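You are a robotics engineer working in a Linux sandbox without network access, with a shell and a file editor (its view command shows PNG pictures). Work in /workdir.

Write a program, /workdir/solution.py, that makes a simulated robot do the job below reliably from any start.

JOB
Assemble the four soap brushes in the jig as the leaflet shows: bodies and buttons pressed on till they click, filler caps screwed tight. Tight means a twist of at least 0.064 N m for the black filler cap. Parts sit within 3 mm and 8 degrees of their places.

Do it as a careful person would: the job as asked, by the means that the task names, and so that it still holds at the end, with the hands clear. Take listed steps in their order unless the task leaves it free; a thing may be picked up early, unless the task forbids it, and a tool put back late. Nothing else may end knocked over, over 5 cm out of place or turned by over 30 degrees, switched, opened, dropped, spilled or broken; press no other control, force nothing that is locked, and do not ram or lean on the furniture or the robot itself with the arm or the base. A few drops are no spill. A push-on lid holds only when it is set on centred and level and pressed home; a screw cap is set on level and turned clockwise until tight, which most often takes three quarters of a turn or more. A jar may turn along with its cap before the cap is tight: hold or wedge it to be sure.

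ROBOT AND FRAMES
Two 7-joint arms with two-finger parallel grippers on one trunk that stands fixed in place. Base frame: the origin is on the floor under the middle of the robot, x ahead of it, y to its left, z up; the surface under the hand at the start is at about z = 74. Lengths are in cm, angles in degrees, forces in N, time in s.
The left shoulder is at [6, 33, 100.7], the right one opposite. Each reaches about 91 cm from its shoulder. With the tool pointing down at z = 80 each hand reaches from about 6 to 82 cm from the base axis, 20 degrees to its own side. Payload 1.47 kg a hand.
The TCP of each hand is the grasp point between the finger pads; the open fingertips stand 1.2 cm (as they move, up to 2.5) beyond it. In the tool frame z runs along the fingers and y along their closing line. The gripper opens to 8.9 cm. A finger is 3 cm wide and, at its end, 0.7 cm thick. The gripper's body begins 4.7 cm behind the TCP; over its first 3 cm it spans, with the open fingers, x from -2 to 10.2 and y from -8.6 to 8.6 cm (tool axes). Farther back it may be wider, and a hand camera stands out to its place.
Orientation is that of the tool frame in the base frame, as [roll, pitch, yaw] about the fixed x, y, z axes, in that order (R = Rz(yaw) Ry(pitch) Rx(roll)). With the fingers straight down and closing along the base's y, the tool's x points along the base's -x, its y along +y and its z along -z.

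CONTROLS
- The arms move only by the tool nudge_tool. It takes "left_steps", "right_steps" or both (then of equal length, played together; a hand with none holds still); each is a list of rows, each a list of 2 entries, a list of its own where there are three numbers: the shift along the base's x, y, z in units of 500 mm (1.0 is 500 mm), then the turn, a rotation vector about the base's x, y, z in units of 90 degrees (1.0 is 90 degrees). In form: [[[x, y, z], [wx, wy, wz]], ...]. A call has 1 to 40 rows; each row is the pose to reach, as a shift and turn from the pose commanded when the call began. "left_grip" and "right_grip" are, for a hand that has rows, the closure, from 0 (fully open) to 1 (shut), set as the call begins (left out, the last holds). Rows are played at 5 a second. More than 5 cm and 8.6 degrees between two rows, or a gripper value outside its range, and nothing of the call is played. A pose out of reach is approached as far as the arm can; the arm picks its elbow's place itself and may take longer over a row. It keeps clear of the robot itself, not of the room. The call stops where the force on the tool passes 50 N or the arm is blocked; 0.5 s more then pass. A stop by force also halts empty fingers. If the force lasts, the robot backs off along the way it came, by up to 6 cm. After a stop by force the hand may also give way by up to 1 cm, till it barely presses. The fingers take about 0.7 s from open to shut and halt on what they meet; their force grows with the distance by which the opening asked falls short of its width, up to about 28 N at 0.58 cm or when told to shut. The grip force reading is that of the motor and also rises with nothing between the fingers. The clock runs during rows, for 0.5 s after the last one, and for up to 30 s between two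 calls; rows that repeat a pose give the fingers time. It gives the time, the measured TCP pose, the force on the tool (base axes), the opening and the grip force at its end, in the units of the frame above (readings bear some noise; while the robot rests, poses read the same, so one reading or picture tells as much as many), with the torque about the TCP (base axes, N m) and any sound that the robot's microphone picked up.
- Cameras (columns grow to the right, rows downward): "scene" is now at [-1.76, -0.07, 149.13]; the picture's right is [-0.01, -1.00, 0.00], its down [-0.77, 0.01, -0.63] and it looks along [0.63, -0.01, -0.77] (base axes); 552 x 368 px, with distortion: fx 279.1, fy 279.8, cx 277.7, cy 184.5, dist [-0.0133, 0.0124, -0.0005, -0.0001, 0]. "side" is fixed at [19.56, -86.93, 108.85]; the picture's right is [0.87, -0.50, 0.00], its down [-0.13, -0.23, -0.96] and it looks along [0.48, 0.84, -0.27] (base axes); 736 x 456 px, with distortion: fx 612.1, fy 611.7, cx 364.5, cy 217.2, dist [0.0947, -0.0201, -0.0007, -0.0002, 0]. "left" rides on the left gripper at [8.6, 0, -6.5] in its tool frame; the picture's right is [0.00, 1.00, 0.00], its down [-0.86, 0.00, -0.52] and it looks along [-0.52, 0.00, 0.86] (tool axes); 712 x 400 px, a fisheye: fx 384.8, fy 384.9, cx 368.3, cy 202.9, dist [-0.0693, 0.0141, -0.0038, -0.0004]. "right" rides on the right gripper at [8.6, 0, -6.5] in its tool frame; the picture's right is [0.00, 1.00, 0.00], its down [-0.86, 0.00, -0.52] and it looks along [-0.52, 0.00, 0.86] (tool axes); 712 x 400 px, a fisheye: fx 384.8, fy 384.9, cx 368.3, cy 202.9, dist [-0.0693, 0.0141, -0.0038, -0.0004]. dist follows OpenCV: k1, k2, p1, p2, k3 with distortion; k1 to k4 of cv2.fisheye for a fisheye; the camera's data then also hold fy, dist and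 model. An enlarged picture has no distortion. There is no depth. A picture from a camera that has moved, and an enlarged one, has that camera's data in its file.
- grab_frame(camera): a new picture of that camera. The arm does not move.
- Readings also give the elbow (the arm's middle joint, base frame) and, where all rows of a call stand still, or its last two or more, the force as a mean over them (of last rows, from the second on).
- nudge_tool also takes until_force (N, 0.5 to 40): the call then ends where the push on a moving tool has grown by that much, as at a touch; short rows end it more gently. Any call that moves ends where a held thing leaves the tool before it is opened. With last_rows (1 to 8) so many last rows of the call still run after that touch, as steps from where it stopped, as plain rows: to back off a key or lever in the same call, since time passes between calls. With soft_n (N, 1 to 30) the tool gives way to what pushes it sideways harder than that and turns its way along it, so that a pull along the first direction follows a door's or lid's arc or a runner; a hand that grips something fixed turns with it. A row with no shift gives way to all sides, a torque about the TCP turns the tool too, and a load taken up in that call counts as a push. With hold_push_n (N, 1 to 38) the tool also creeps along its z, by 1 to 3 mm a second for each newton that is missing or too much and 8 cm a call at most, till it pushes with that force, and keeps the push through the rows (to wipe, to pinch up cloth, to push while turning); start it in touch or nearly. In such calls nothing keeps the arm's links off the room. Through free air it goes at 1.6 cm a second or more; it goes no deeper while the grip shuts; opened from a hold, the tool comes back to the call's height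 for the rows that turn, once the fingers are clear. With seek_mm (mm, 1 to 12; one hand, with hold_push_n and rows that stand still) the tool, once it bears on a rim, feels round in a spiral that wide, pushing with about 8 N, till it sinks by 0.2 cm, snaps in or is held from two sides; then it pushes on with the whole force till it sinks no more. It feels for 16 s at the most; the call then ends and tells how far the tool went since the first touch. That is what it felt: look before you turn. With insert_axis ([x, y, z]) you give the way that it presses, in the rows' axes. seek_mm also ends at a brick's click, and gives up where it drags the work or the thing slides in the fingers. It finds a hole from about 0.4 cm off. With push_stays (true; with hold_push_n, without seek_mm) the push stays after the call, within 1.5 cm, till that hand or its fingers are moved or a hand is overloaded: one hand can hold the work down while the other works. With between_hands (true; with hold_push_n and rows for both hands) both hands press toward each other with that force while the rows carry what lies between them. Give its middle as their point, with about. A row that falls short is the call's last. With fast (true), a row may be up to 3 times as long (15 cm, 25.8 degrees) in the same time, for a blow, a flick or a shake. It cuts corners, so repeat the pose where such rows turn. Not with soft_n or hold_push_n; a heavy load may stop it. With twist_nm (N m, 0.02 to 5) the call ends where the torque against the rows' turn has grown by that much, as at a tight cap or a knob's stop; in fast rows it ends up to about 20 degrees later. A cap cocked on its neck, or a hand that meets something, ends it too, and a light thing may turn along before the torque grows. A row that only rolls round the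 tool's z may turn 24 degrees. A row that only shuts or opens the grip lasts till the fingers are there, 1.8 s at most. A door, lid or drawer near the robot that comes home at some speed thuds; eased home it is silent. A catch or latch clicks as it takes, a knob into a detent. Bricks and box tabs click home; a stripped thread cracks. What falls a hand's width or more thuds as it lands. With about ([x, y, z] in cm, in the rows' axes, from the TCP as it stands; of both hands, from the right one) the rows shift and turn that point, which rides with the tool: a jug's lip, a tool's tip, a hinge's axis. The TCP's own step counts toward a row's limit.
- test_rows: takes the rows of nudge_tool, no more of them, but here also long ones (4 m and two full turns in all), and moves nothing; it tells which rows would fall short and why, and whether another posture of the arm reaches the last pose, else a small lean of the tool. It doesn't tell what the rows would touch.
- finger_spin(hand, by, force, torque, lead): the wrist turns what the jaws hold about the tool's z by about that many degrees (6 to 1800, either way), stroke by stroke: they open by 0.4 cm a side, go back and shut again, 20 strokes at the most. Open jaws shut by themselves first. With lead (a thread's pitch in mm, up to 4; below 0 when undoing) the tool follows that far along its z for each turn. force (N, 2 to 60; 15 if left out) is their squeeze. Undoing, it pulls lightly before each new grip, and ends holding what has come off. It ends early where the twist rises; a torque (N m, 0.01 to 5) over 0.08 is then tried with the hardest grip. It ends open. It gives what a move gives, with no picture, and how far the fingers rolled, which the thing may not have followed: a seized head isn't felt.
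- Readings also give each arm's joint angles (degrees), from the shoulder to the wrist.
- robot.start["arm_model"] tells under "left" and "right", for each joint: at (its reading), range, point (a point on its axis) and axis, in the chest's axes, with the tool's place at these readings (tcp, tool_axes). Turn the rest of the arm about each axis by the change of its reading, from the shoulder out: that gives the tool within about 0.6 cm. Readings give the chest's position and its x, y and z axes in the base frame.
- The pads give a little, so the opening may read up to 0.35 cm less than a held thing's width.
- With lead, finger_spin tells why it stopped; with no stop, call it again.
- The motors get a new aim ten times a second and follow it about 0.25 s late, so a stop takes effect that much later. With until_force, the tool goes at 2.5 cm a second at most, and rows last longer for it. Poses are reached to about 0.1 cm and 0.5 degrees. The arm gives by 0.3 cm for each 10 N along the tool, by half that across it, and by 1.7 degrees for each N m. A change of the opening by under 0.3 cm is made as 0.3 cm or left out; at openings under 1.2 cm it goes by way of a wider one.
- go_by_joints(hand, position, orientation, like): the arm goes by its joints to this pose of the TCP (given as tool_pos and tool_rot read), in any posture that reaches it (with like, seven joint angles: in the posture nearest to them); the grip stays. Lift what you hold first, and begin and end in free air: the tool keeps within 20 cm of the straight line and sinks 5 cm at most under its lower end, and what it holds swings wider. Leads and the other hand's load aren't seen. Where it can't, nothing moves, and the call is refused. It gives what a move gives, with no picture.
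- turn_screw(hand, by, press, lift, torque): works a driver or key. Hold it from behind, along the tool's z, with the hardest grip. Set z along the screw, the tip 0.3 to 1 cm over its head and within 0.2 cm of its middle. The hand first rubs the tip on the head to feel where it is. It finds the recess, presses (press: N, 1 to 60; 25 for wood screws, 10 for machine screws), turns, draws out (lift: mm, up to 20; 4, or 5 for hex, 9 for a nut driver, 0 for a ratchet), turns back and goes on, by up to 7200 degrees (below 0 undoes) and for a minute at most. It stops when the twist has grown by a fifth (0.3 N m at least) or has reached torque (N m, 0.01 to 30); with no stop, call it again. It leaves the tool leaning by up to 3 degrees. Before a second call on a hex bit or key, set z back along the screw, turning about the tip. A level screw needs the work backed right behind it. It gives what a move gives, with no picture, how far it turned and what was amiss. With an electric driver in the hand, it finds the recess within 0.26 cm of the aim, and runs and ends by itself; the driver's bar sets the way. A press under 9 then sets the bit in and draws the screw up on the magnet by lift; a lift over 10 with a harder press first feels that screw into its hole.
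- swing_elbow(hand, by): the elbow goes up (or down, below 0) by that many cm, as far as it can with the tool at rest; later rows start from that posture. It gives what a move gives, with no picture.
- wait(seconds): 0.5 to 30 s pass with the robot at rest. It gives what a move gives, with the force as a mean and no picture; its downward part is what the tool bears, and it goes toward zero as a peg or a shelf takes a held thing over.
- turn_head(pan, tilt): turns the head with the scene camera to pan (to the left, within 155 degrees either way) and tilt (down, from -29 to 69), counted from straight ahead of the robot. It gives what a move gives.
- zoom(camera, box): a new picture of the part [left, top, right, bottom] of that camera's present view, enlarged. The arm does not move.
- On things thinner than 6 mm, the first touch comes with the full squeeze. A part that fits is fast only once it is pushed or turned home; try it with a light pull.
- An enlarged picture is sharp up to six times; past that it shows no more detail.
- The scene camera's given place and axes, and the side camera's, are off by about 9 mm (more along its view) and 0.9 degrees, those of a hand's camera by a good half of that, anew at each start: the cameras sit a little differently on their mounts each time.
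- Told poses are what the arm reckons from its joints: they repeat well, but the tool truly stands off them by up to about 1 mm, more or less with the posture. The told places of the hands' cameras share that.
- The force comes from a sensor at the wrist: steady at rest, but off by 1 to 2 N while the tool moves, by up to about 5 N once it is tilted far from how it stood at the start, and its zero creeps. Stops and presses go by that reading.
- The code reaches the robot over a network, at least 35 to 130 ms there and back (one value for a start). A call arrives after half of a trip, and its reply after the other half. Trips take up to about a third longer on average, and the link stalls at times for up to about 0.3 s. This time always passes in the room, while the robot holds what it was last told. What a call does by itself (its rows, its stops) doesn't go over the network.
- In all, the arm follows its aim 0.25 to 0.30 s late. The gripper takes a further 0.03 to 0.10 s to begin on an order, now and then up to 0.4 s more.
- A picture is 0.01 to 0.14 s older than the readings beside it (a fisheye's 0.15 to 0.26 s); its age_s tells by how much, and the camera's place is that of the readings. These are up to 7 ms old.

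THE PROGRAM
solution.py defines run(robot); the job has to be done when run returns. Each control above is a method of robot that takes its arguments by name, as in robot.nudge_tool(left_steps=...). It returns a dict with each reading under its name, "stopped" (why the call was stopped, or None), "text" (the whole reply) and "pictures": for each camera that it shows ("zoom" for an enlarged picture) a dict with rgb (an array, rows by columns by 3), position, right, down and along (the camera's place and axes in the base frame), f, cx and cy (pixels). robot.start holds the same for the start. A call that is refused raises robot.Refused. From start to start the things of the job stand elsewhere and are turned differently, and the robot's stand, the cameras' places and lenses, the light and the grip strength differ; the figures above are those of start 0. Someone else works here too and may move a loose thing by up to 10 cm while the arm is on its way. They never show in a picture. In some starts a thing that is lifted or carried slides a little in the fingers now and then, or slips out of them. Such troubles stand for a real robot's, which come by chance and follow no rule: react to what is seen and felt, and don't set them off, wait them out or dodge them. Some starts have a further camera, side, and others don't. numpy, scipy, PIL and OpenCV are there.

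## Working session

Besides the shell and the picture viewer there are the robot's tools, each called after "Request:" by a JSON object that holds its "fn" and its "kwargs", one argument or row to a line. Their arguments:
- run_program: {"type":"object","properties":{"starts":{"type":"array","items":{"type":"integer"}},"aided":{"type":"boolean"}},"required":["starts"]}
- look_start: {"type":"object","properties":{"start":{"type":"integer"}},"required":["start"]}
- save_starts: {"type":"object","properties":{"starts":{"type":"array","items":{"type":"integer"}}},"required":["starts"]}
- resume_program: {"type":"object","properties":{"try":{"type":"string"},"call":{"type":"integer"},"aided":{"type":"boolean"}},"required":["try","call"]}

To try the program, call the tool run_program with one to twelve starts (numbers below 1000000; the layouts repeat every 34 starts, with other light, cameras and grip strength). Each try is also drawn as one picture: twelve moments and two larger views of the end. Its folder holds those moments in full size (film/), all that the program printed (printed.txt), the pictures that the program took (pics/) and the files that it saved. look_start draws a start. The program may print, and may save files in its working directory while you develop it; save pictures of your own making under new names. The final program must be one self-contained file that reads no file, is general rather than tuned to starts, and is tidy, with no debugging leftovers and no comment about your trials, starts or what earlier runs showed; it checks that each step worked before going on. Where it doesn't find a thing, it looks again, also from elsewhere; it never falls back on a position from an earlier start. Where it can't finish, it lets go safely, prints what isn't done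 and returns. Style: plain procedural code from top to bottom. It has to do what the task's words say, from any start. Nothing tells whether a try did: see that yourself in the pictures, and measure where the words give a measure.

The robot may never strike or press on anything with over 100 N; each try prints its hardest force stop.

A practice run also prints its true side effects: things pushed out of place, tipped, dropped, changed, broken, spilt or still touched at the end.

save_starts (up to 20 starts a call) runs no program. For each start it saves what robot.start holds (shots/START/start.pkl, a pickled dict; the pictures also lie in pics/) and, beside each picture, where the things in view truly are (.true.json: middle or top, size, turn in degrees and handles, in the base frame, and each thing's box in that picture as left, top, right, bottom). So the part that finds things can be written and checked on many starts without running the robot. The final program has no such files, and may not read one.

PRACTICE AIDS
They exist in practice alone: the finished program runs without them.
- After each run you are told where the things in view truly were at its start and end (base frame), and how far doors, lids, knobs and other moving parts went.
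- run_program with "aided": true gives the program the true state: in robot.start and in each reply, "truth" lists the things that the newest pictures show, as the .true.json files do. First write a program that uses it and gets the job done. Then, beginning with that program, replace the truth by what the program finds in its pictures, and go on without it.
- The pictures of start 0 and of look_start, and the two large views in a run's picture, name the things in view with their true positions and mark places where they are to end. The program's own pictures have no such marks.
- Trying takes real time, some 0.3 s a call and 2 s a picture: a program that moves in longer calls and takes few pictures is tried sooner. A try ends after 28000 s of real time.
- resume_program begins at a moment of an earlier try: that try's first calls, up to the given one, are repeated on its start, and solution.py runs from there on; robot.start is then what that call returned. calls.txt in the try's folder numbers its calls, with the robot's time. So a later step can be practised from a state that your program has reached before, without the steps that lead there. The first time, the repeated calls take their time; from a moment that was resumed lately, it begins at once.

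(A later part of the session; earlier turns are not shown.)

```bash
cd /workdir && cat src/65_seat.py src/70_run.py src/dev_log.py dev/build.sh
```

```text
# ---------------------------------------------------------------- putting a part on its seat
# Heights above the seat: a part clears the jig at ENTRY, and below CAUGHT it cannot be resting on a rim.

ENTRY = {"pad": 1.35, "body": 1.4, "plunger": 1.9, "button": 1.2, "cap": 1.1}
CAUGHT = {"pad": 0.3, "body": 0.25, "plunger": 1.42, "button": 0.45, "cap": 0.72}
PECKS = [(0, 0), (0.16, 0), (-0.16, 0), (0, 0.14), (0, -0.14), (0.32, 0), (-0.32, 0)]
PITCH = 0.3
TIGHT = 0.095


def support_of(kind, station):
    """The kind and the model of what a part is set on."""
    colour = state["colours"][station]
    if kind == "body":
        return "pad", model_of("pad", colour)
    if kind == "button":
        return "plunger", model_of("plunger", "white", above=1.7)
    return "body", model_of("body", colour, xs=(-9, 4) if kind == "plunger" else (7.5, 99), above=1.5)


def sight_seat(plan, station):
    """Looks at the held part and its seat together. Corrects the grasp and returns the seat, or None."""
    hand, part, kind = plan["hand"], plan["part"], plan["part"]["kind"]
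    seat = seat_of(hand, kind, station)
    spin = seat_options(hand, part, seat, plan["hold"][None], np.array([plan["width"]]))[0][0]
    goal = seat @ spin @ inverse(part["grasp"])
    axes = level_axes(goal)
    side = np.sign((SHOULDER[hand] - goal[:3, 3]) @ axes[:, 1])
    if not carry(plan, shifted(goal, axes @ ([-2, 5.5 * side, 4.2] if kind == "body" else [-4, 0, 3.0]))):
        return None
    tool = tool_pose(hand)
    things = [(model_of(kind, part["colour"]), tool @ part["grasp"])]
    if kind != "pad":
        below, support = support_of(kind, station)
        things.append((support, seat_of(hand, below, station)))
    view = picture_of(hand, *things)

    pose, share = fit_near(view, *things[0], (0.3, 0, 0.7), (0.07, 0.03, 0.2, 0.5, 5, 0.7), axes, (-16, -8, 0, 8, 16))
    log("in hand", desc(pose), "moved", (pose[:3, 3] - things[0][1][:3, 3]) @ axes, "share", share, versus(part, pose))
    fits = [pose]  # DEV
    if share > 0.35:
        part["grasp"] = inverse(tool) @ pose
    if kind != "pad":
        pose, share = fit_near(view, *things[1], (0.6, 0.6, 0), (0.3, 0.3, 0.01, 0.1, 0.1, 1), axes)
        log("support", desc(pose), "moved", pose[:3, 3] - things[1][1][:3, 3], "share", share, versus({"kind": below}, pose))
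        fits.append(pose)  # DEV
        if share > 0.4:
            seat = pose_of(carried(pose @ inverse(things[1][1]), seat[:3, 3]), seat[:3, :3])
    dump("seat", views=[view], part=part, things=things, fits=fits, axes=axes)  # DEV
    return seat @ spin


def set_on(plan, station):
    """Lowers the held part till its seat has caught it, trying places close by. Returns the seat, or None."""
    hand, part, kind = plan["hand"], plan["part"], plan["part"]["kind"]
    for pecks in (PECKS[:1], PECKS[:5], PECKS):
        seat = sight_seat(plan, station)
        if seat is None:
            return None
        goal = seat @ inverse(part["grasp"])
        for peck in pecks:
            above = shifted(goal, level_axes(goal) @ [*peck, ENTRY[kind]])
            move(hand, shifted(above, UP * max(0, tool_pose(hand)[2, 3] - above[2, 3])), above, step=2, settle=1)
            if not holding(plan):
                return None
            tare(hand)
            log("  above", truth_of(part))
            push(hand, 4.5, goal[2, 3] + (0.9 if kind == "plunger" else -0.3))
            height = tool_pose(hand)[2, 3] - goal[2, 3]
            log("peck", kind, peck, "height", height, "gave way", (tool_pose(hand)[:3, 3] - above[:3, 3])[:2])
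            if height < CAUGHT[kind]:
                return shifted(seat, [*(tool_pose(hand) @ part["grasp"] - seat)[:2, 3], 0])
            move(hand, above)
    return None


def on_seat(part, station):
    """Whether a part's pose has it caught by its seat in a station."""
    kind = part["kind"]
    offset = inverse(seat_of(HANDS[0], kind, station)) @ part["pose"]
    askew = {"pad": abs(wrap(2 * heading(offset[:3, 0]))) / 2, "body": abs(heading(offset[:3, 0]))}.get(kind, 0)
    return (np.linalg.norm(offset[:2, 3]) < 0.55 and -0.5 < offset[2, 3] < CAUGHT[kind] + 0.15
            and angle_between(offset[:3, 2], UP) < 8 and askew < 6)


def check_seat(hand, part, station):
    """Measures a part that has just been let go on its seat, and goes after it if it is not there."""
    kind, expected = part["kind"], part["pose"]
    model = model_of(kind, part["colour"], above=1.7 if kind == "plunger" else -1)
    for first in (True, False):
        radius, distance = LOOKS[kind]
        view = picture_of(hand, (model, expected)) if first else look(hand, middle_of(part), radius + 1, distance)
        if view:
            part["pose"], share = fit_near(view, model, expected, (0.3, 0.3, 0.7), (0.1, 0.2, 0.5, 3, 3, 3),
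                                           level_axes(tool_pose(hand)))
            log("seated?", desc(part["pose"]), "off", part["pose"][:3, 3] - expected[:3, 3], "share", share, versus(part, part["pose"]))
            dump("seated", views=[view], part=part, things=[(model, expected)], fits=[part["pose"]])  # DEV
            if share > 0.5 and on_seat(part, station):
                return
    log("NOT SEATED")
    find_again(part, 3)


def press_home(part, station):
    """Presses a part that is on its seat with the shut fingertips. Returns whether it is then fast."""
    kind = part["kind"]
    top = [0.8, 0, 2.0] if kind == "body" else [0, 0, np.vstack(BLOCKS[kind])[:, 2].max()]
    options = []
    for hand in HANDS:
        seat = seat_of(hand, kind, station)
        point = np.array([*carried(part["pose"], top)[:2], carried(seat, top)[2]])
        for tilt in (0, 10):
            rotations = [tool_rotation(yaw, tilt) for yaw in range(0, 360, 15)]
            poses = np.array([pose_of(point - rotation[:, 2] * fingertip(0), rotation) for rotation in rotations])
            costs = strain(hand, poses) + tilt + 2 * (hand != state["busy"])
            options.append((costs.min(), hand, poses[costs.argmin()], max(0, part["pose"][2, 3] - seat[2, 3])))
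    _, hand, goal, proud = min(options, key=lambda option: option[0])
    part["presses"] += 1
    if travel(hand, shifted(goal, UP * (proud + 1.5)), width=0.25):
        return False
    move(hand, shifted(goal, UP * (proud + 0.4)), settle=1)
    tare(hand)
    for force in (22, 32, 42):
        push(hand, force, goal[2, 3] - 0.5)
        height = tool_pose(hand)[2, 3] - goal[2, 3]
        fast = abs(height) < 0.25 and load_on(hand)[0, 2] > 15 if kind == "plunger" else state["clicked"]
        log("pressed", hand, force, load_on(hand)[0], "height", height, fast, truth_of(part))
        if fast and (kind != "plunger" or height < 0.05):
            break
    unload(hand)
    move(hand, shifted(goal, UP * HOVER), width=3.5, step=1.5, settle=2)
    if not fast:
        check_seat(hand, part, station)
    return fast


def turned_about(pose, centre, angle):
    return pose_of(centre, turn("z", angle)) @ pose_of(-centre) @ pose


def cap_centre(plan):
    return carried(tool_pose(plan["hand"]), plan["part"]["grasp"][:3, 3])


def twist_on(plan):
    """The torque with which the held cap resists being turned clockwise, in N m."""
    force, torque = load_on(plan["hand"])
    return (torque + np.cross((tool_pose(plan["hand"])[:3, 3] - cap_centre(plan)) / 100, force))[2]


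def turn_cap(plan, angle, **options):
    """Turns the held cap clockwise with a light push, following its thread. Returns how far the hand turned."""
    hand, centre = plan["hand"], cap_centre(plan)
    felt, before = load_on(hand)[0], lean_and_yaw(tool_pose(hand))[1]
    shift = np.array([*(0.01 * felt[:2]), np.clip((felt[2] - 3) / 40, -0.2, 0.1) - PITCH * angle / 360])
    play(hand, [shifted(turned_about(state["aim"][hand], centre, -angle * share), shift * share)
                for share in np.linspace(0, 1, int(abs(angle) / 6) + 2)[1:]], loaded=True, **options)
    return wrap(before - lean_and_yaw(tool_pose(hand))[1])


def regrip(plan, angle):
    """Opens the fingers, turns them back round the cap and shuts them again."""
    hand = plan["hand"]
    unload(hand)
    set_width(hand, plan["width"] + FINGER_GAP)
    play(hand, [shifted(turned_about(state["aim"][hand], cap_centre(plan), angle * share), 0.04 * UP)
                for share in np.linspace(0, 1, int(abs(angle) / 7.5) + 2)[1:]])
    tare(hand)
    set_width(hand, 0)


def screw_on(plan, seat):
    """Screws the held cap on, stroke by stroke. One that jams high up is undone. Returns whether it is tight."""
    turned, swing, careful = 0.0, 0.0, 0
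    while turned < 1000 and holding(plan) and twist_on(plan) < TIGHT:
        if swing > STROKE - 3:
            regrip(plan, swing)
            swing = 0.0
        if careful:
            angle, careful = turn_cap(plan, 6), careful - 1
        else:
            angle = turn_cap(plan, min(45, STROKE - swing), twist_nm=0.06)
            careful = 4 if state["reply"]["stopped"] else 0
        turned, swing = turned + max(angle, 2), swing + angle
        log("     turn", turned, cap_centre(plan) - seat[:3, 3], load_on(plan["hand"])[0], "twist %.3f" % twist_on(plan), careful)
    log("screwed", turned, "height", cap_centre(plan)[2] - seat[2, 3], "twist %.3f" % twist_on(plan), truth_of(plan["part"]))
    tight = holding(plan) and twist_on(plan) >= TIGHT
    if tight and cap_centre(plan)[2] > seat[2, 3] + 0.3:
        while turned > -30:
            if swing < 3:
                regrip(plan, swing - STROKE)
                swing = STROKE
            angle = turn_cap(plan, -min(45, swing))
            turned, swing = turned + min(angle, -2), swing + angle
        return False
    return tight


# ---------------------------------------------------------------- the job

def bring(plan, station):
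    """Takes a part to its seat, or to a resting place on the way. Returns whether it is then fast on its seat."""
    hand, part, kind = plan["hand"], plan["part"], plan["part"]["kind"]
    started = kind == "cap" and on_seat(part, station) and part["presses"] < 2
    if not grip(plan):
        return False
    if started:
        seat = pose_of([*part["pose"][:2, 3], seat_of(hand, kind, station)[2, 3]])
    else:
        move(hand, lifted(state["aim"][hand], 1.5), step=1)
        seat = set_on(plan, station) if plan["direct"] else None
    if seat is None:
        (set_down if holding(plan) else lose)(plan)
        return False
    home, fast = (seat @ inverse(part["grasp"]))[2, 3], False
    part["presses"] = part["presses"] + 1 if started else 0
    if kind == "cap":
        fast = screw_on(plan, seat)
    elif kind != "pad" and plan["point"][0] == 0:
        push(hand, 20, home + (0.6 if kind == "plunger" else -0.3))
        fast = state["clicked"]
    part["pose"] = shifted(seat, UP * max(0, tool_pose(hand)[2, 3] - home))
    let_go(hand, plan["width"] + FINGER_GAP)
    check_seat(hand, part, station)
    return fast


def fit_part(kind, station):
    """Brings one part to its place in a station and makes it fast. Returns whether that worked."""
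    colour = ROUND.get(kind, state["colours"][station])
    for _ in range(12):
        if not loose(kind, colour):
            search(kind, colour)
        seated = [part for part in loose(kind, colour) if on_seat(part, station)]
        if seated and kind != "cap" and (seated[0]["presses"] < 2 or kind == "plunger"):
            part, fast = seated[0], kind == "pad" or press_home(seated[0], station)
        else:
            plan = plan_for(seated or loose(kind, colour), station) if loose(kind, colour) else None
            if plan is None:
                log("NO PLAN", kind, station, len(loose(kind, colour)))
                return False
            log("PLAN", kind, station, plan["hand"], "cost", plan["cost"], plan["direct"], middle_of(plan["part"]), "tool", angle_between(plan["pick"][:3, 2], -UP), "point", plan["point"], "in tool", carried(inverse(plan["hold"]), plan["point"]))
            part, fast = plan["part"], bring(plan, station)
        if fast:
            part.update(placed=True, measured=True, pose=seat_of(HANDS[0], kind, station))
            state["parts"] = [other for other in state["parts"] if other is not part] + [part]
            return True
    return False


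def run(robot):
    if not prepare(robot):
        print("Nothing is done: the jig and its labels were not found.")
        return
    stations = list(range(4))
    for kind in KINDS:
        survey()
        for station in list(stations):
            if not fit_part(kind, station):
                print(f"Not done: the {state['colours'][station]} brush, from its {kind} on.")
                stations.remove(station)
    park()


import pickle, time, traceback, os
np.set_printoptions(precision=2, suppress=True, linewidth=200)
T0 = time.time()
def log(*a):
    with open('log.txt', 'a') as f:
        f.write('%6.1f #%d ' % (state['reply'].get('clock', 0), Spy.calls) + ' '.join(('%.2f' % x) if isinstance(x, (float, np.floating)) else str(x) for x in a) + '\n')
def packed(view):
    v = {k: x for k, x in view.items() if not k.startswith('features')}; w = state['white'][v['camera']]
    v['image'] = cv2.imencode('.png', np.uint8(np.clip(np.rint(v['image'] / w), 0, 255)))[1]; v['white'] = w
    return v
def dump(name, **kw):
    state['n'] = state.get('n', 0) + 1
    kw['views'] = [packed(v) for v in kw.get('views', [])]
    kw['state'] = {k: state[k] for k in ('bench', 'jig', 'parts', 'mount_error', 'white', 'aim', 'colours') if k in state}
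    kw['truth'] = Spy.truth
    pickle.dump(kw, open('d%03d_%s.pkl' % (state['n'], name), 'wb'))
    log('      dump d%03d_%s' % (state['n'], name))
def desc(pose):
    return '%s tilt %.1f dir %.0f yaw %.1f' % (pose[:3, 3], angle_between(pose[:3, 2], UP), heading(pose[:3, 2]), heading(pose[:3, 0]))
TRUE_MID = {'pad': [0, 0, 1.3], 'body': [5.35, 0, 1.4], 'plunger': [0, 0, 1.2], 'button': [0, 0, 0.65], 'cap': [0, 0, 0.7]}
def nearest_truth(kind, point):
    T = [t for t in Spy.truth or [] if t['name'].split()[-1] == kind]
    return min(T, key=lambda t: np.linalg.norm(np.array(t['centre']) - point), default=None)
def versus(part, pose):
    c = carried(pose, TRUE_MID[part['kind']]); t = nearest_truth(part['kind'], c)
    return '' if t is None else '| err %s true tilt %s yaw %s' % (c - t['centre'], t['tilt'], wrap(t['yaw'] + 90))
def truth_of(part):
    c = carried(part['pose'] if part.get('placed', True) or 'grasp' not in part else tool_pose(state['busy']) @ part['grasp'], TRUE_MID[part['kind']]); t = nearest_truth(part['kind'], c)
    return '' if t is None else '| %s %s tilt %s yaw %s' % (part['kind'], t['centre'], t['tilt'], wrap(t['yaw'] + 90))
class Spy:
    calls = 0; truth = None; pics = 0
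    def __init__(self, robot): self.robot = robot; self.start = robot.start; self.Refused = robot.Refused; Spy.truth = robot.start.get('truth')
    def __getattr__(self, name):
        def f(**kw):
            r = getattr(self.robot, name)(**kw); Spy.calls += 1; Spy.pics += name in ('zoom', 'grab_frame')
            Spy.truth = r.get('truth', Spy.truth)
            if r.get('stopped'): log('      STOP', name, r['stopped'][:150])
            if 'heard' in r['text']: log('      HEARD', r['text'][r['text'].index('heard'):][:80].replace('\n', ' '))
            return r
        return f
def checkpoint(name):
    s = {k: v for k, v in state.items() if k not in ('robot', 'ground', 'lowest ground')}
    s['lens'] = {c: dict(v, image=np.zeros(v['image'].shape[:2] + (0,))) for c, v in s['lens'].items()}
    s['reply'] = {k: v for k, v in s['reply'].items() if k != 'pictures'}
    pickle.dump((s, Spy.calls), open('c_%s.pkl' % name, 'wb')); log('CHECKPOINT', name, 'call', Spy.calls, 'real %.0f' % (time.time() - T0), 'pics', Spy.pics)
_fit_part = fit_part
def fit_part(kind, station):
    checkpoint('%s%d' % (kind, station))
    r = _fit_part(kind, station); log('RESULT', kind, station, r)
    if STOP_AT == '%s%d' % (kind, station): raise SystemExit
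    return r
_run = run
def run(robot):
    robot = Spy(robot)
    try:
        if RESUME:
            s, Spy.calls = pickle.load(open(RESUME, 'rb')); state.update(s); state['robot'] = robot
            state['ground'] = height_map([carried(state['bench'], block) for block in (MAT, PLATE)])
            state['lowest ground'] = cv2.erode(state['ground'], np.ones((9, 9)))
            name = RESUME.split('c_')[-1][:-4]
            if 'experiment' in globals(): return experiment()
            for kind in KINDS[KINDS.index(name[:-1]):]:
                if kind != name[:-1]: survey()
                for station in range(int(name[-1]) if kind == name[:-1] else 0, 4):
                    if not fit_part(kind, station): print('failed', kind, station); return
            park()
        else:
            _run(robot)
    except SystemExit:
        pass
    except Exception:
        log(traceback.format_exc()); print(traceback.format_exc()[-600:])
    log('END real %.0f' % (time.time() - T0), 'pics', Spy.pics)
#!/bin/bash
# usage: [RESUME=run/c_x.pkl] [STOP=kindN] [ALL=1] [EXP=file] build.sh
cd /workdir
cat src/[0-9]*.py src/dev_log.py $EXP > solution.py
R=None; [ -n "$RESUME" ] && R="'/workdir/runs/$RESUME'"
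echo "RESUME = $R; STOP_AT = '$STOP'; DUMP_ALL = ${ALL:-0}" >> solution.py
python -m py_compile solution.py && python -m pyflakes solution.py 2>/dev/null
[ -n "$RESUME" ] && python -c "import pickle;print('resume at call',pickle.load(open('/workdir/runs/$RESUME','rb'))[1])"
exit 0
```

```bash
cd /workdir && cat src/20_camera.py src/40_bench.py src/45_stock.py
```

```text
# ---------------------------------------------------------------- cameras

def view_of(camera, picture):
    """A picture with its camera's corrected pose and with its colour cast taken out."""
    axes = np.array([picture["right"], picture["down"], picture["along"]], float).T
    told = pose_of(picture["position"], Rotation.from_matrix(axes).as_matrix())
    return {"camera": camera, "told": told, "pose": told @ state["mount_error"][camera],
            "image": picture["rgb"].astype(np.float32) * state["white"][camera],
            "focal": np.array([picture["f"], picture.get("fy", picture["f"])]),
            "middle": np.array([picture["cx"], picture["cy"]]),
            "model": picture.get("model"), "dist": picture.get("dist")}


def project(view, points):
    local = (np.asarray(points, float) - view["pose"][:3, 3]) @ view["pose"][:3, :3]
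    flat = local[..., :2] / np.maximum(local[..., 2:], 1e-3)
    radius = np.maximum(np.linalg.norm(flat, axis=-1, keepdims=True), 1e-9)
    if view["model"] == "fisheye":
        angle = np.arctan(radius)
        flat = flat * angle / radius * np.polyval([*view["dist"][::-1], 1.0], angle ** 2)
    elif view["model"]:
        flat = flat * np.polyval([view["dist"][1], view["dist"][0], 1.0], radius ** 2)
    return flat * view["focal"] + view["middle"]


def in_picture(view, pixels, margin=2):
    size = np.array(view["image"].shape[1::-1])
    return np.all((pixels > margin) & (pixels < size - 1 - margin), axis=-1)


def sample(image, pixels, border=cv2.BORDER_REPLICATE):
    """Reads an image at a two-dimensional array of pixels."""
    pixels = np.clip(pixels, -5000, 5000).astype(np.float32)
    return cv2.remap(image, pixels[..., 0], pixels[..., 1], cv2.INTER_LINEAR, borderMode=border)


def take(camera, points=None):
    """A new picture; with points, enlarged on them. A hand's picture is placed by its tool's readings."""
    robot, lens = state["robot"], state["lens"][camera]
    told = tool_pose(camera) @ CAMERA_MOUNT if camera in HANDS else lens["told"]
    if points is None:
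        picture = robot.grab_frame(camera=camera)["pictures"][camera]
    else:
        pixels = project(dict(lens, pose=told @ state["mount_error"][camera]), points)
        size = np.array(lens["image"].shape[1::-1])
        low = np.clip(pixels.min(0), 0, size - 40)
        high = np.clip(pixels.max(0), low + 40, size)
        picture = robot.zoom(camera=camera, box=[int(value) for value in (*low, *high)])["pictures"]["zoom"]
    if camera in HANDS:
        state["offsets"][camera].append(told[:3, 3] - picture["position"])
        picture = dict(picture, position=picture["position"] + np.median(state["offsets"][camera][-7:], axis=0))
        log("      mount", camera, state["offsets"][camera][-1], told[:3, 3])
    view = view_of(camera, picture)
    if points is None:
        state["lens"][camera] = view
    return view


def around(point, radius):
    return point + radius * np.vstack([np.eye(3), -np.eye(3)])


def floor_grid(frame, xs, ys, height, cell):
    """A level grid of points in a frame; rows run along its x, columns along its y."""
    x, y = np.meshgrid(np.arange(*xs, cell), np.arange(*ys, cell), indexing="ij")
    return carried(frame, np.stack([x, y, np.full(x.shape, height)], -1).reshape(-1, 3)).reshape(*x.shape, 3)


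def from_above(view, grid):
    return sample(view["image"], project(view, grid), cv2.BORDER_CONSTANT)


def blur(image, sigma):
    return cv2.GaussianBlur(image.astype(np.float32), (0, 0), sigma)


def ramp(values, low, high):
    return np.clip((values - low) / (high - low), 0, 1)


def hue_and_saturation(image):
    """Brightness beyond that of matt plastic counts as sheen and does not lessen the saturation."""
    hsv = cv2.cvtColor(np.maximum(image, 1).astype(np.float32), cv2.COLOR_RGB2HSV)
    return hsv[..., 0], hsv[..., 1] * hsv[..., 2] / (np.minimum(hsv[..., 2], 150) + 8)


def colour_mask(image, colour):
    """How much each pixel looks like the plastic of that colour, from 0 to 1."""
    hue, saturation = hue_and_saturation(image)
    if colour == "black":
        return ramp(image[..., 0], 105, 80) * ramp(image[..., 0] / (image[..., 2] + 6), 1.3, 1.1)
    if colour == "white":
        return ramp(image[..., 0], 70, 95) * ramp(saturation, 0.32, 0.22)
    spread, least = {"green": (45, 0.15), "blue": (28, 0.30), "pink": (22, 0.2),
                     "yellow": (13, 0.42), "orange": (16, 0.58)}[colour]
    return (ramp(np.abs(wrap(hue - HUES[colour])), spread + 4, spread - 4)
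            * ramp(saturation, least - 0.05, least + 0.05))


# ---------------------------------------------------------------- finding the jig

def label_points(jig):
    return carried(jig, [[LABEL_X, y, 0.05] for y in STATION_Y])


def tint_of(image):
    """Colour without brightness; a colour cast only adds a constant to it."""
    logs = np.log(image + 12)
    return logs - logs.mean(-1, keepdims=True)


def label_tints():
    """The direction in which each label's colour differs from grey, one column a colour."""
    hsv = np.float32([[[HUES[colour], 0.5, 200] for colour in BRUSH_COLOURS]])
    return unit(tint_of(cv2.cvtColor(hsv, cv2.COLOR_HSV2RGB)[0])).T


def search_jig(view):
    """Finds the row of four coloured labels. Returns how clear it is and the jig's rough pose."""
    cell, best = 0.2, (0.0, None)
    for yaw in range(-30, 31, 3):
        frame = pose_of([60, 0, TABLE_Z + PLATE_HEIGHT], turn("z", yaw))
        grid = floor_grid(frame, (-35, 35), (-50, 50), 0, cell)
        tint = tint_of(cv2.blur(from_above(view, grid), (11, 3))) @ label_tints()
        beside = [np.roll(tint, shift, (0, 1)) for shift in ((0, 16), (0, -16), (8, 0), (-8, 0))]
        label = tint - np.max(beside, axis=0)
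        stations = np.array([np.roll(label, -round(y / cell), 1) for y in STATION_Y])
        row = np.minimum(stations.max(-1).min(0), stations.max(0).min(-1))
        if row.max() > best[0]:
            middle = grid[np.unravel_index(row.argmax(), row.shape)]
            best = (row.max(), pose_of(middle, frame[:3, :3]) @ pose_of([-LABEL_X, 0, 0]))
    return best


def find_labels(view, jig, slack):
    """The pixel and the colour of each label that is wholly seen within slack of its place."""
    cell, found = 0.04, {}
    for index, y in enumerate(STATION_Y):
        eye = carried(inverse(jig), view["pose"][:3, 3])
        grid = floor_grid(jig, (LABEL_X - 1 - slack, LABEL_X + 1 + slack), (y - 3.2, y + 3.2), 0.05, cell)
        if eye[0] - LABEL_X > 0.36 * eye[2] or not in_picture(view, project(view, grid[40:-40, 30:-30])).all():
            continue
        image = blur(from_above(view, grid), 1.5)
        shade = image / np.maximum(image.mean(-1, keepdims=True), 0.6 * np.percentile(image, 75))
        shade -= shade.mean(-1, keepdims=True)
        strengths = (shade - np.median(shade, axis=(0, 1))) @ label_tints()
        for colour, strength in zip(BRUSH_COLOURS, np.moveaxis(strengths, -1, 0)):
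            level = np.sort(strength, axis=None)[-int(1.2 / cell ** 2)]
            count, _, boxes, middles = cv2.connectedComponentsWithStats(np.uint8(strength > 0.55 * level))
            for box, middle in zip(boxes[1:count] * cell, middles[1:count]):
                whole = 2.5 < box[2] < 3.3 and 0.7 < box[3] < 1.6 and box[4] * cell > 0.7 * box[2] * box[3]
                if whole and level > found.get(index, (0.1,))[0]:
                    point = sample(grid.astype(np.float32), middle[None, None])[0, 0]
                    found[index] = (level, project(view, point), colour)
    return {index: label[1:] for index, label in found.items()}


def mount_pose(error):
    return pose_of(error[:3], turn(error[3:6], 1))


def fit_mount(views, labels, jig, jig_is_known):
    """Fits a camera's mounting error, and the jig's pose unless it is known, to the labels' pixels."""
    def jig_pose(values):
        return pose_of(jig[:3, 3] + values[6:9], turn("z", values[9]) @ jig[:3, :3])

    def misfit(values):
        points, gaps = label_points(jig_pose(values)), []
        for view, found in zip(views, labels):
            pixels = project(dict(view, pose=view["told"] @ mount_pose(values)), points)
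            gaps += [pixels[index] - pixel for index, (pixel, _) in found.items()]
        spread = [0.5] * 6 + ([0.001] * 4 if jig_is_known else [5, 5, 0.04, 5])
        return np.concatenate(gaps + [0.5 * values / spread])

    result = least_squares(misfit, np.zeros(10), loss="soft_l1")
    return mount_pose(result.x), jig_pose(result.x), np.median(np.abs(result.fun[:-10]))


def balance_white(camera, views, jig):
    """Sets a camera's colour gains so that the mat beside the jig shows as a faintly blue mid grey."""
    colours = []
    for view in views:
        grid = floor_grid(jig, (-6, 16), (-41, 41), MAT_HEIGHT - PLATE_HEIGHT, 0.5)
        beside = np.abs(carried(inverse(jig), grid.reshape(-1, 3))[:, 1]) > 16
        image = from_above(view, grid).reshape(-1, 3)
        colours.append(image[beside & (image.min(-1) > 50)])
    mat = np.concatenate(colours)
    tint, level = np.median(tint_of(mat), axis=0), np.median(mat.mean(-1))
    state["white"][camera] *= np.float32([0.955, 1.01, 1.035] / np.exp(1.1 * tint) * 125 / level)


# ---------------------------------------------------------------- getting to know the bench

def find_jig():
    """The jig's rough pose as the head sees it. The head turns if the labels are not in view."""
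    for pan, tilt in ((None, None), (0, 48), (25, 48), (-25, 48)):
        if pan is not None:
            command("turn_head", pan=pan, tilt=tilt)
        take("scene")
        view = take("scene", box_corners((40, 85), (-30, 40), (TABLE_Z,)))
        clearness, jig = search_jig(view)
        if clearness > 0.07:
            balance_white("scene", [view], jig)
            return jig
    return None


def calibrate_hand(hand, jig):
    """Looks at the labels from several sides to learn how the hand's camera sits and where the jig is."""
    side = 1 if hand == "right" else -1
    target = carried(jig, [LABEL_X, -3 * side, 0])
    views, labels = [], []
    for yaw, tilt, distance, above in ((0, 35, 27, 15), (-40, 22, 22, 5), (0, 38, 19, -8),
                                       (0, 0, 17, 20), (55, 5, 20, 18), (95, 0, 25, 6)):
        pose = eye_pose(target, heading(jig[:3, 0]) + side * yaw, tilt, distance, above)
        pose = shifted(pose, unit(SHOULDER[hand] - pose[:3, 3]) * max(0, stretch(hand, pose) - 62))
        travel(hand, pose, settle=3)
        views.append(take(hand))
        if len(views) == 1:
            jig = settle_jig(views[0], jig)
            target = carried(jig, [LABEL_X, -3 * side, 0])
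        labels.append(find_labels(views[-1], jig, 1.2))
    if sum(len(found) >= 2 for found in labels) < 4:
        return False
    balance_white(hand, views, jig)
    state["mount_error"][hand], state["jig"][hand], misfit = fit_mount(views, labels, jig, False)
    state["labels"] += labels
    log("cal", hand, misfit, [len(found) for found in labels], state["jig"][hand][:3, 3], heading(state["jig"][hand][:3, 0]))
    return misfit < 1.0


def settle_jig(view, jig):
    """The jig's pose as a nearer picture has it, if that shows the labels clearly."""
    clearness, nearer = search_jig(view)
    return nearer if clearness > 0.07 else jig


def calibrate_head(rough):
    """Makes the head's camera agree with the hands about where the labels are."""
    view = take("scene", carried(rough, box_corners((-10, 10), (-16, 16), (0,))))
    labels = find_labels(view, rough, 1.5)
    state["mount_error"]["scene"] = fit_mount([view], [labels], state["bench"], True)[0]
    return len(labels) >= 2


def read_labels():
    """The colour of each station's label, or None unless there is one of each colour."""
    votes = np.array([[sum(found.get(station, (None, None))[1] == colour for found in state["labels"])
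                       for colour in BRUSH_COLOURS] for station in range(4)])
    colours = [BRUSH_COLOURS[index] for index in votes.argmax(1)]
    return colours if len(set(colours)) == 4 else None


def prepare(robot):
    """Parks the hands, finds the jig and calibrates the cameras. Returns whether all that worked."""
    cameras = HANDS + ("scene",)
    state.clear()
    state.update(robot=robot, reply=robot.start, clicked=False, busy=None, parts=[], lost=[], labels=[], jig={},
                 mount_error={camera: np.eye(4) for camera in cameras},
                 white={camera: np.ones(3, np.float32) for camera in cameras})
    state["aim"] = {hand: tool_pose(hand) for hand in HANDS}
    state["trust"] = {hand: 2 for hand in HANDS}
    state["offsets"] = {hand: [] for hand in HANDS}
    state["lens"] = {camera: view_of(camera, robot.start["pictures"][camera]) for camera in cameras}
    for hand in HANDS:
        move(hand, PARKED[hand])
        swing_to(hand, PARKED[hand])
    rough = find_jig()
    if rough is None:
        return False
    state["bench"] = rough
    for hand in HANDS:
        if not any(calibrate_hand(hand, state["bench"]) for _ in range(2)):
            return False
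        state["bench"] = state["jig"][hand]
    park()
    state["ground"] = height_map([carried(state["bench"], block) for block in (MAT, PLATE)])
    state["lowest ground"] = cv2.erode(state["ground"], np.ones((9, 9)))
    state["colours"] = read_labels()
    return calibrate_head(rough) and state["colours"] is not None


# ---------------------------------------------------------------- finding the loose parts

SEEN_HEIGHT = {"pad": 2.0, "body": 1.5, "plunger": 2.0, "button": 0.8, "cap": 0.75}
LOOKS = {"pad": (2.8, 18), "body": (8.8, 26), "plunger": (1.5, 17), "button": (1.5, 17), "cap": (1.5, 17)}


def new_part(kind, colour, place, yaw=0.0, score=1.0):
    """A part that is thought to stand upright with its middle over a place."""
    pose = pose_of([*place[:2], height_at(state["ground"], place)], state["bench"][:3, :3] @ turn("z", yaw))
    return {"kind": kind, "colour": colour, "pose": pose @ pose_of([-MIDDLE[kind][0], 0, 0]), "score": score,
            "measured": False, "placed": False, "failed": [], "relays": 0, "presses": 0, "turned": 0.0}


def alike(part, others):
    return [other for other in others if (other["kind"], other["colour"]) == (part["kind"], part["colour"])]


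def near_any(part, others):
    return any(np.linalg.norm(middle_of(part) - middle_of(other)) < 1.7 for other in alike(part, others))


def covered(view, frame, corner, cell, shape, blocks):
    """Where the blocks hide a level grid from a camera."""
    mask, eye = np.zeros(shape, np.uint8), carried(inverse(frame), view["pose"][:3, 3])
    for block in blocks:
        rays = carried(inverse(frame), block) - eye
        flat = eye[:2] - rays[:, :2] * eye[2] / rays[:, 2:]
        cv2.fillConvexPoly(mask, cv2.convexHull(np.int32(np.rint((flat - corner) / cell))[:, ::-1].copy()), 1)
    return mask


def peaks(score, least, apart):
    """Cells where a score tops its surroundings, the best first."""
    score, found = score.copy(), []
    while score.max() > least and len(found) < 8:
        row, column = np.unravel_index(score.argmax(), score.shape)
        found.append((float(score.max()), row, column))
        cv2.circle(score, (int(column), int(row)), apart, 0, -1)
    return found


def blobs(mask, size):
    """How much of a square of this size a mask fills, not counting long lines such as the mat's edge."""
    lines = [cv2.morphologyEx(blur(mask, 1.5), cv2.MORPH_OPEN, np.ones(shape)) for shape in ((1, 55), (55, 1))]
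    return cv2.blur(mask - 0.7 * np.maximum(*lines), (size, size))


def spot_parts(view, xs, ys):
    """Loose parts that a picture shows in an area of the bench, with rough poses."""
    cell, bench = 0.1, state["bench"]
    frame = bench @ pose_of([0, 0, -0.5])
    grid = floor_grid(frame, xs, ys, 0, cell)
    image = from_above(view, grid)

    def hidden(blocks, margin):
        mask = covered(view, frame, np.array([xs[0], ys[0]]), cell, grid.shape[:2], blocks)
        return cv2.dilate(mask, np.ones((margin, margin), np.uint8)) > 0

    def sighting(kind, colour, score, row, column, yaw=0.0):
        eye, place = view["pose"][:3, 3], grid[int(row), int(column)]
        for _ in range(2):
            place = eye + (place - eye) * (height_at(state["ground"], place) + SEEN_HEIGHT[kind] - eye[2]) / (place - eye)[2]
        return new_part(kind, colour, place, yaw, score)

    done = [block for part in state["parts"] if part["placed"] for block in blocks_of(part)]
    tags = [carried(bench, box_corners((-4.3, -3.1), (y - 1.5, y + 1.5), (0,))) for y in STATION_Y]
    free = ~hidden(done + tags + [carried(bench, block) for block in BINS + LEAFLET[:1]], 9) & (image.sum(-1) > 0)
    found, coloured = [], np.zeros(free.shape, np.uint8)
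    for colour in BRUSH_COLOURS:
        mask = cv2.morphologyEx(np.uint8(colour_mask(image, colour) * free > 0.5), cv2.MORPH_OPEN, np.ones((5, 5)))
        for contour in cv2.findContours(mask, cv2.RETR_EXTERNAL, cv2.CHAIN_APPROX_SIMPLE)[0]:
            (column, row), sides, angle = cv2.minAreaRect(contour)
            area, length = cv2.contourArea(contour) * cell ** 2, max(sides) * cell
            if area > 2.5:
                kind = "body" if length > 9 else "pad"
                yaw = 90 - angle if sides[0] > sides[1] else -angle
                found.append(sighting(kind, colour, min(area / 10, 1), row, column, yaw))
                cv2.drawContours(coloured, [contour], 0, 1, -1)
    orange = colour_mask(image, "orange") * free
    found += [sighting("button", "orange", *peak) for peak in peaks(cv2.blur(orange, (17, 17)), 0.4, 19)]

    jig = hidden([carried(bench, block) for block in [PLATE] + FENCES + CRADLES], 7)
    mat = hidden([carried(bench, MAT)], 1) & free & ~jig
    plain = np.where(jig[..., None] | ~free[..., None], np.median(image[mat], axis=0) if mat.any() else 0, image)
    backdrop = cv2.medianBlur(np.uint8(np.clip(plain, 0, 255)), 71).astype(np.float32)
    free &= ~jig & ~hidden([block for part in found for block in blocks_of(part)], 7) & (coloured == 0)
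    dark = ramp(image[..., 0] / (backdrop[..., 0] + 1), 0.8, 0.62) * free
    dark *= ramp(image[..., 0] / (image[..., 2] + 6), 1.45, 1.2)
    dark *= 1 - 0.4 * hidden([carried(bench, block) for block in HOLDERS], 1)
    found += [sighting("cap", "black", *peak) for peak in peaks(blobs(dark, 19), 0.4, 19)]
    bright = ramp(image.min(-1) / (cv2.dilate(backdrop.min(-1), np.ones((41, 41))) + 1), 1.05, 1.45) * free
    found += [sighting("plunger", "white", *peak) for peak in peaks(blobs(bright, 9), 0.2, 22)]
    return found


def settled(part, pose):
    """A measured pose, made exactly level and set on the ground if it nearly is. A round part's y is level."""
    kind, lean = part["kind"], angle_between(pose[:3, 2], UP)
    if kind in ROUND:
        pose = pose_of(pose[:3, 3], turn("z", heading(pose[:3, 2])) @ turn("y", lean))
    excess = lean - 90 * round(lean / 90)
    if abs(excess) > {"body": 1.5, "pad": 4}.get(kind, 7):
        return pose
    middle, rotation = carried(pose, MIDDLE[kind]), turn(unit(np.cross(UP, pose[:3, 2])), -excess) @ pose[:3, :3]
    pose = pose_of(middle - rotation @ MIDDLE[kind], rotation)
    gap = carried(pose, np.vstack(BLOCKS[kind]))[:, 2].min() - height_at(state["ground"], middle)
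    return shifted(pose, -gap * UP) if abs(gap) < 0.4 else pose


def locate(part, slack=1.7):
    """Measures a part within slack of its rough place, from two or three sides. Returns whether it is there."""
    (radius, distance), place = LOOKS[part["kind"]], middle_of(part)
    part["measured"], hand, views = False, nearer_hand(place), []
    for _ in range(3):
        view = look(hand, place, radius + slack, distance + slack - 1.7, views)
        views += [view] if view else []
        if view and len(views) > 1:
            pose, share = fit_loose(views, part, slack)
            log("locate", part["kind"], part["colour"], hand, place, slack, "->", desc(pose), "share", share, versus(part, pose))
            if share <= 0.6 or DUMP_ALL: dump(part["kind"], views=views, part=part, slack=slack)  # DEV
            if share > 0.6:
                part.update(pose=settled(part, pose), measured=True)
                return slack < 2 or locate(part)
    return False


def examine(sightings):
    """Takes new sightings into the list of parts, looks closely at what is unsure and strikes off what isn't there."""
    for sighting in sorted(sightings, key=lambda part: -part["score"]):
        if not near_any(sighting, state["parts"]):
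            state["parts"].append(sighting)
    unsure = [part for part in state["parts"] if not part["measured"]]
    for part in sorted(unsure, key=lambda part: (-min(part["score"], 0.7), -middle_of(part)[1])):
        known = [other for other in alike(part, state["parts"]) if other["measured"]]
        if len(known) >= (4 if part["kind"] in ROUND else 1) or not locate(part):
            state["parts"] = [other for other in state["parts"] if other is not part]


def survey():
    """Brings the list of loose parts up to date with the head's pictures."""
    park()
    sightings = []
    for xs, ys in (((-32, 26), (-56, 4)), ((-32, 26), (-4, 46))):
        view = take("scene", carried(state["bench"], box_corners(xs, ys, (FLOOR_Z, 1))))
        sightings += spot_parts(view, xs, ys)
        dump("survey", views=[view], xs=xs, ys=ys)  # DEV
    log("survey", [(kind, sum(part["kind"] == kind for part in sightings)) for kind in KINDS])
    for part in state["parts"]:
        if not part["placed"] and not near_any(part, sightings):
            part.update(measured=False, score=2.0)
    examine(sightings)


def loose(kind, colour):
    return [part for part in state["parts"]
            if (part["kind"], part["colour"]) == (kind, colour) and part["measured"] and not part["placed"]]


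def search(kind, colour):
    """Looks for a missing part with the head, then closely where it was lost and in the jig, then everywhere."""
    survey()
    places = [middle_of(lost) for lost in alike({"kind": kind, "colour": colour}, state["lost"])[::-1]]
    for place in places + [carried(state["bench"], [x, y, 0]) for y in (-10, 0, 10) for x in (0, 11)]:
        guess = new_part(kind, colour, place)
        if not loose(kind, colour) and locate(guess, 6):
            state["parts"].append(guess)
    for y in (-28, -46, -10, 8, 26, 40):
        for x in (10, -8, -26):
            place = carried(state["bench"], [x, y, MAT_Z])
            view = None if loose(kind, colour) else look(nearer_hand(place), place, 15, 32)
            if view:
                examine(spot_parts(view, (x - 11, x + 11), (y - 11, y + 11)))
```

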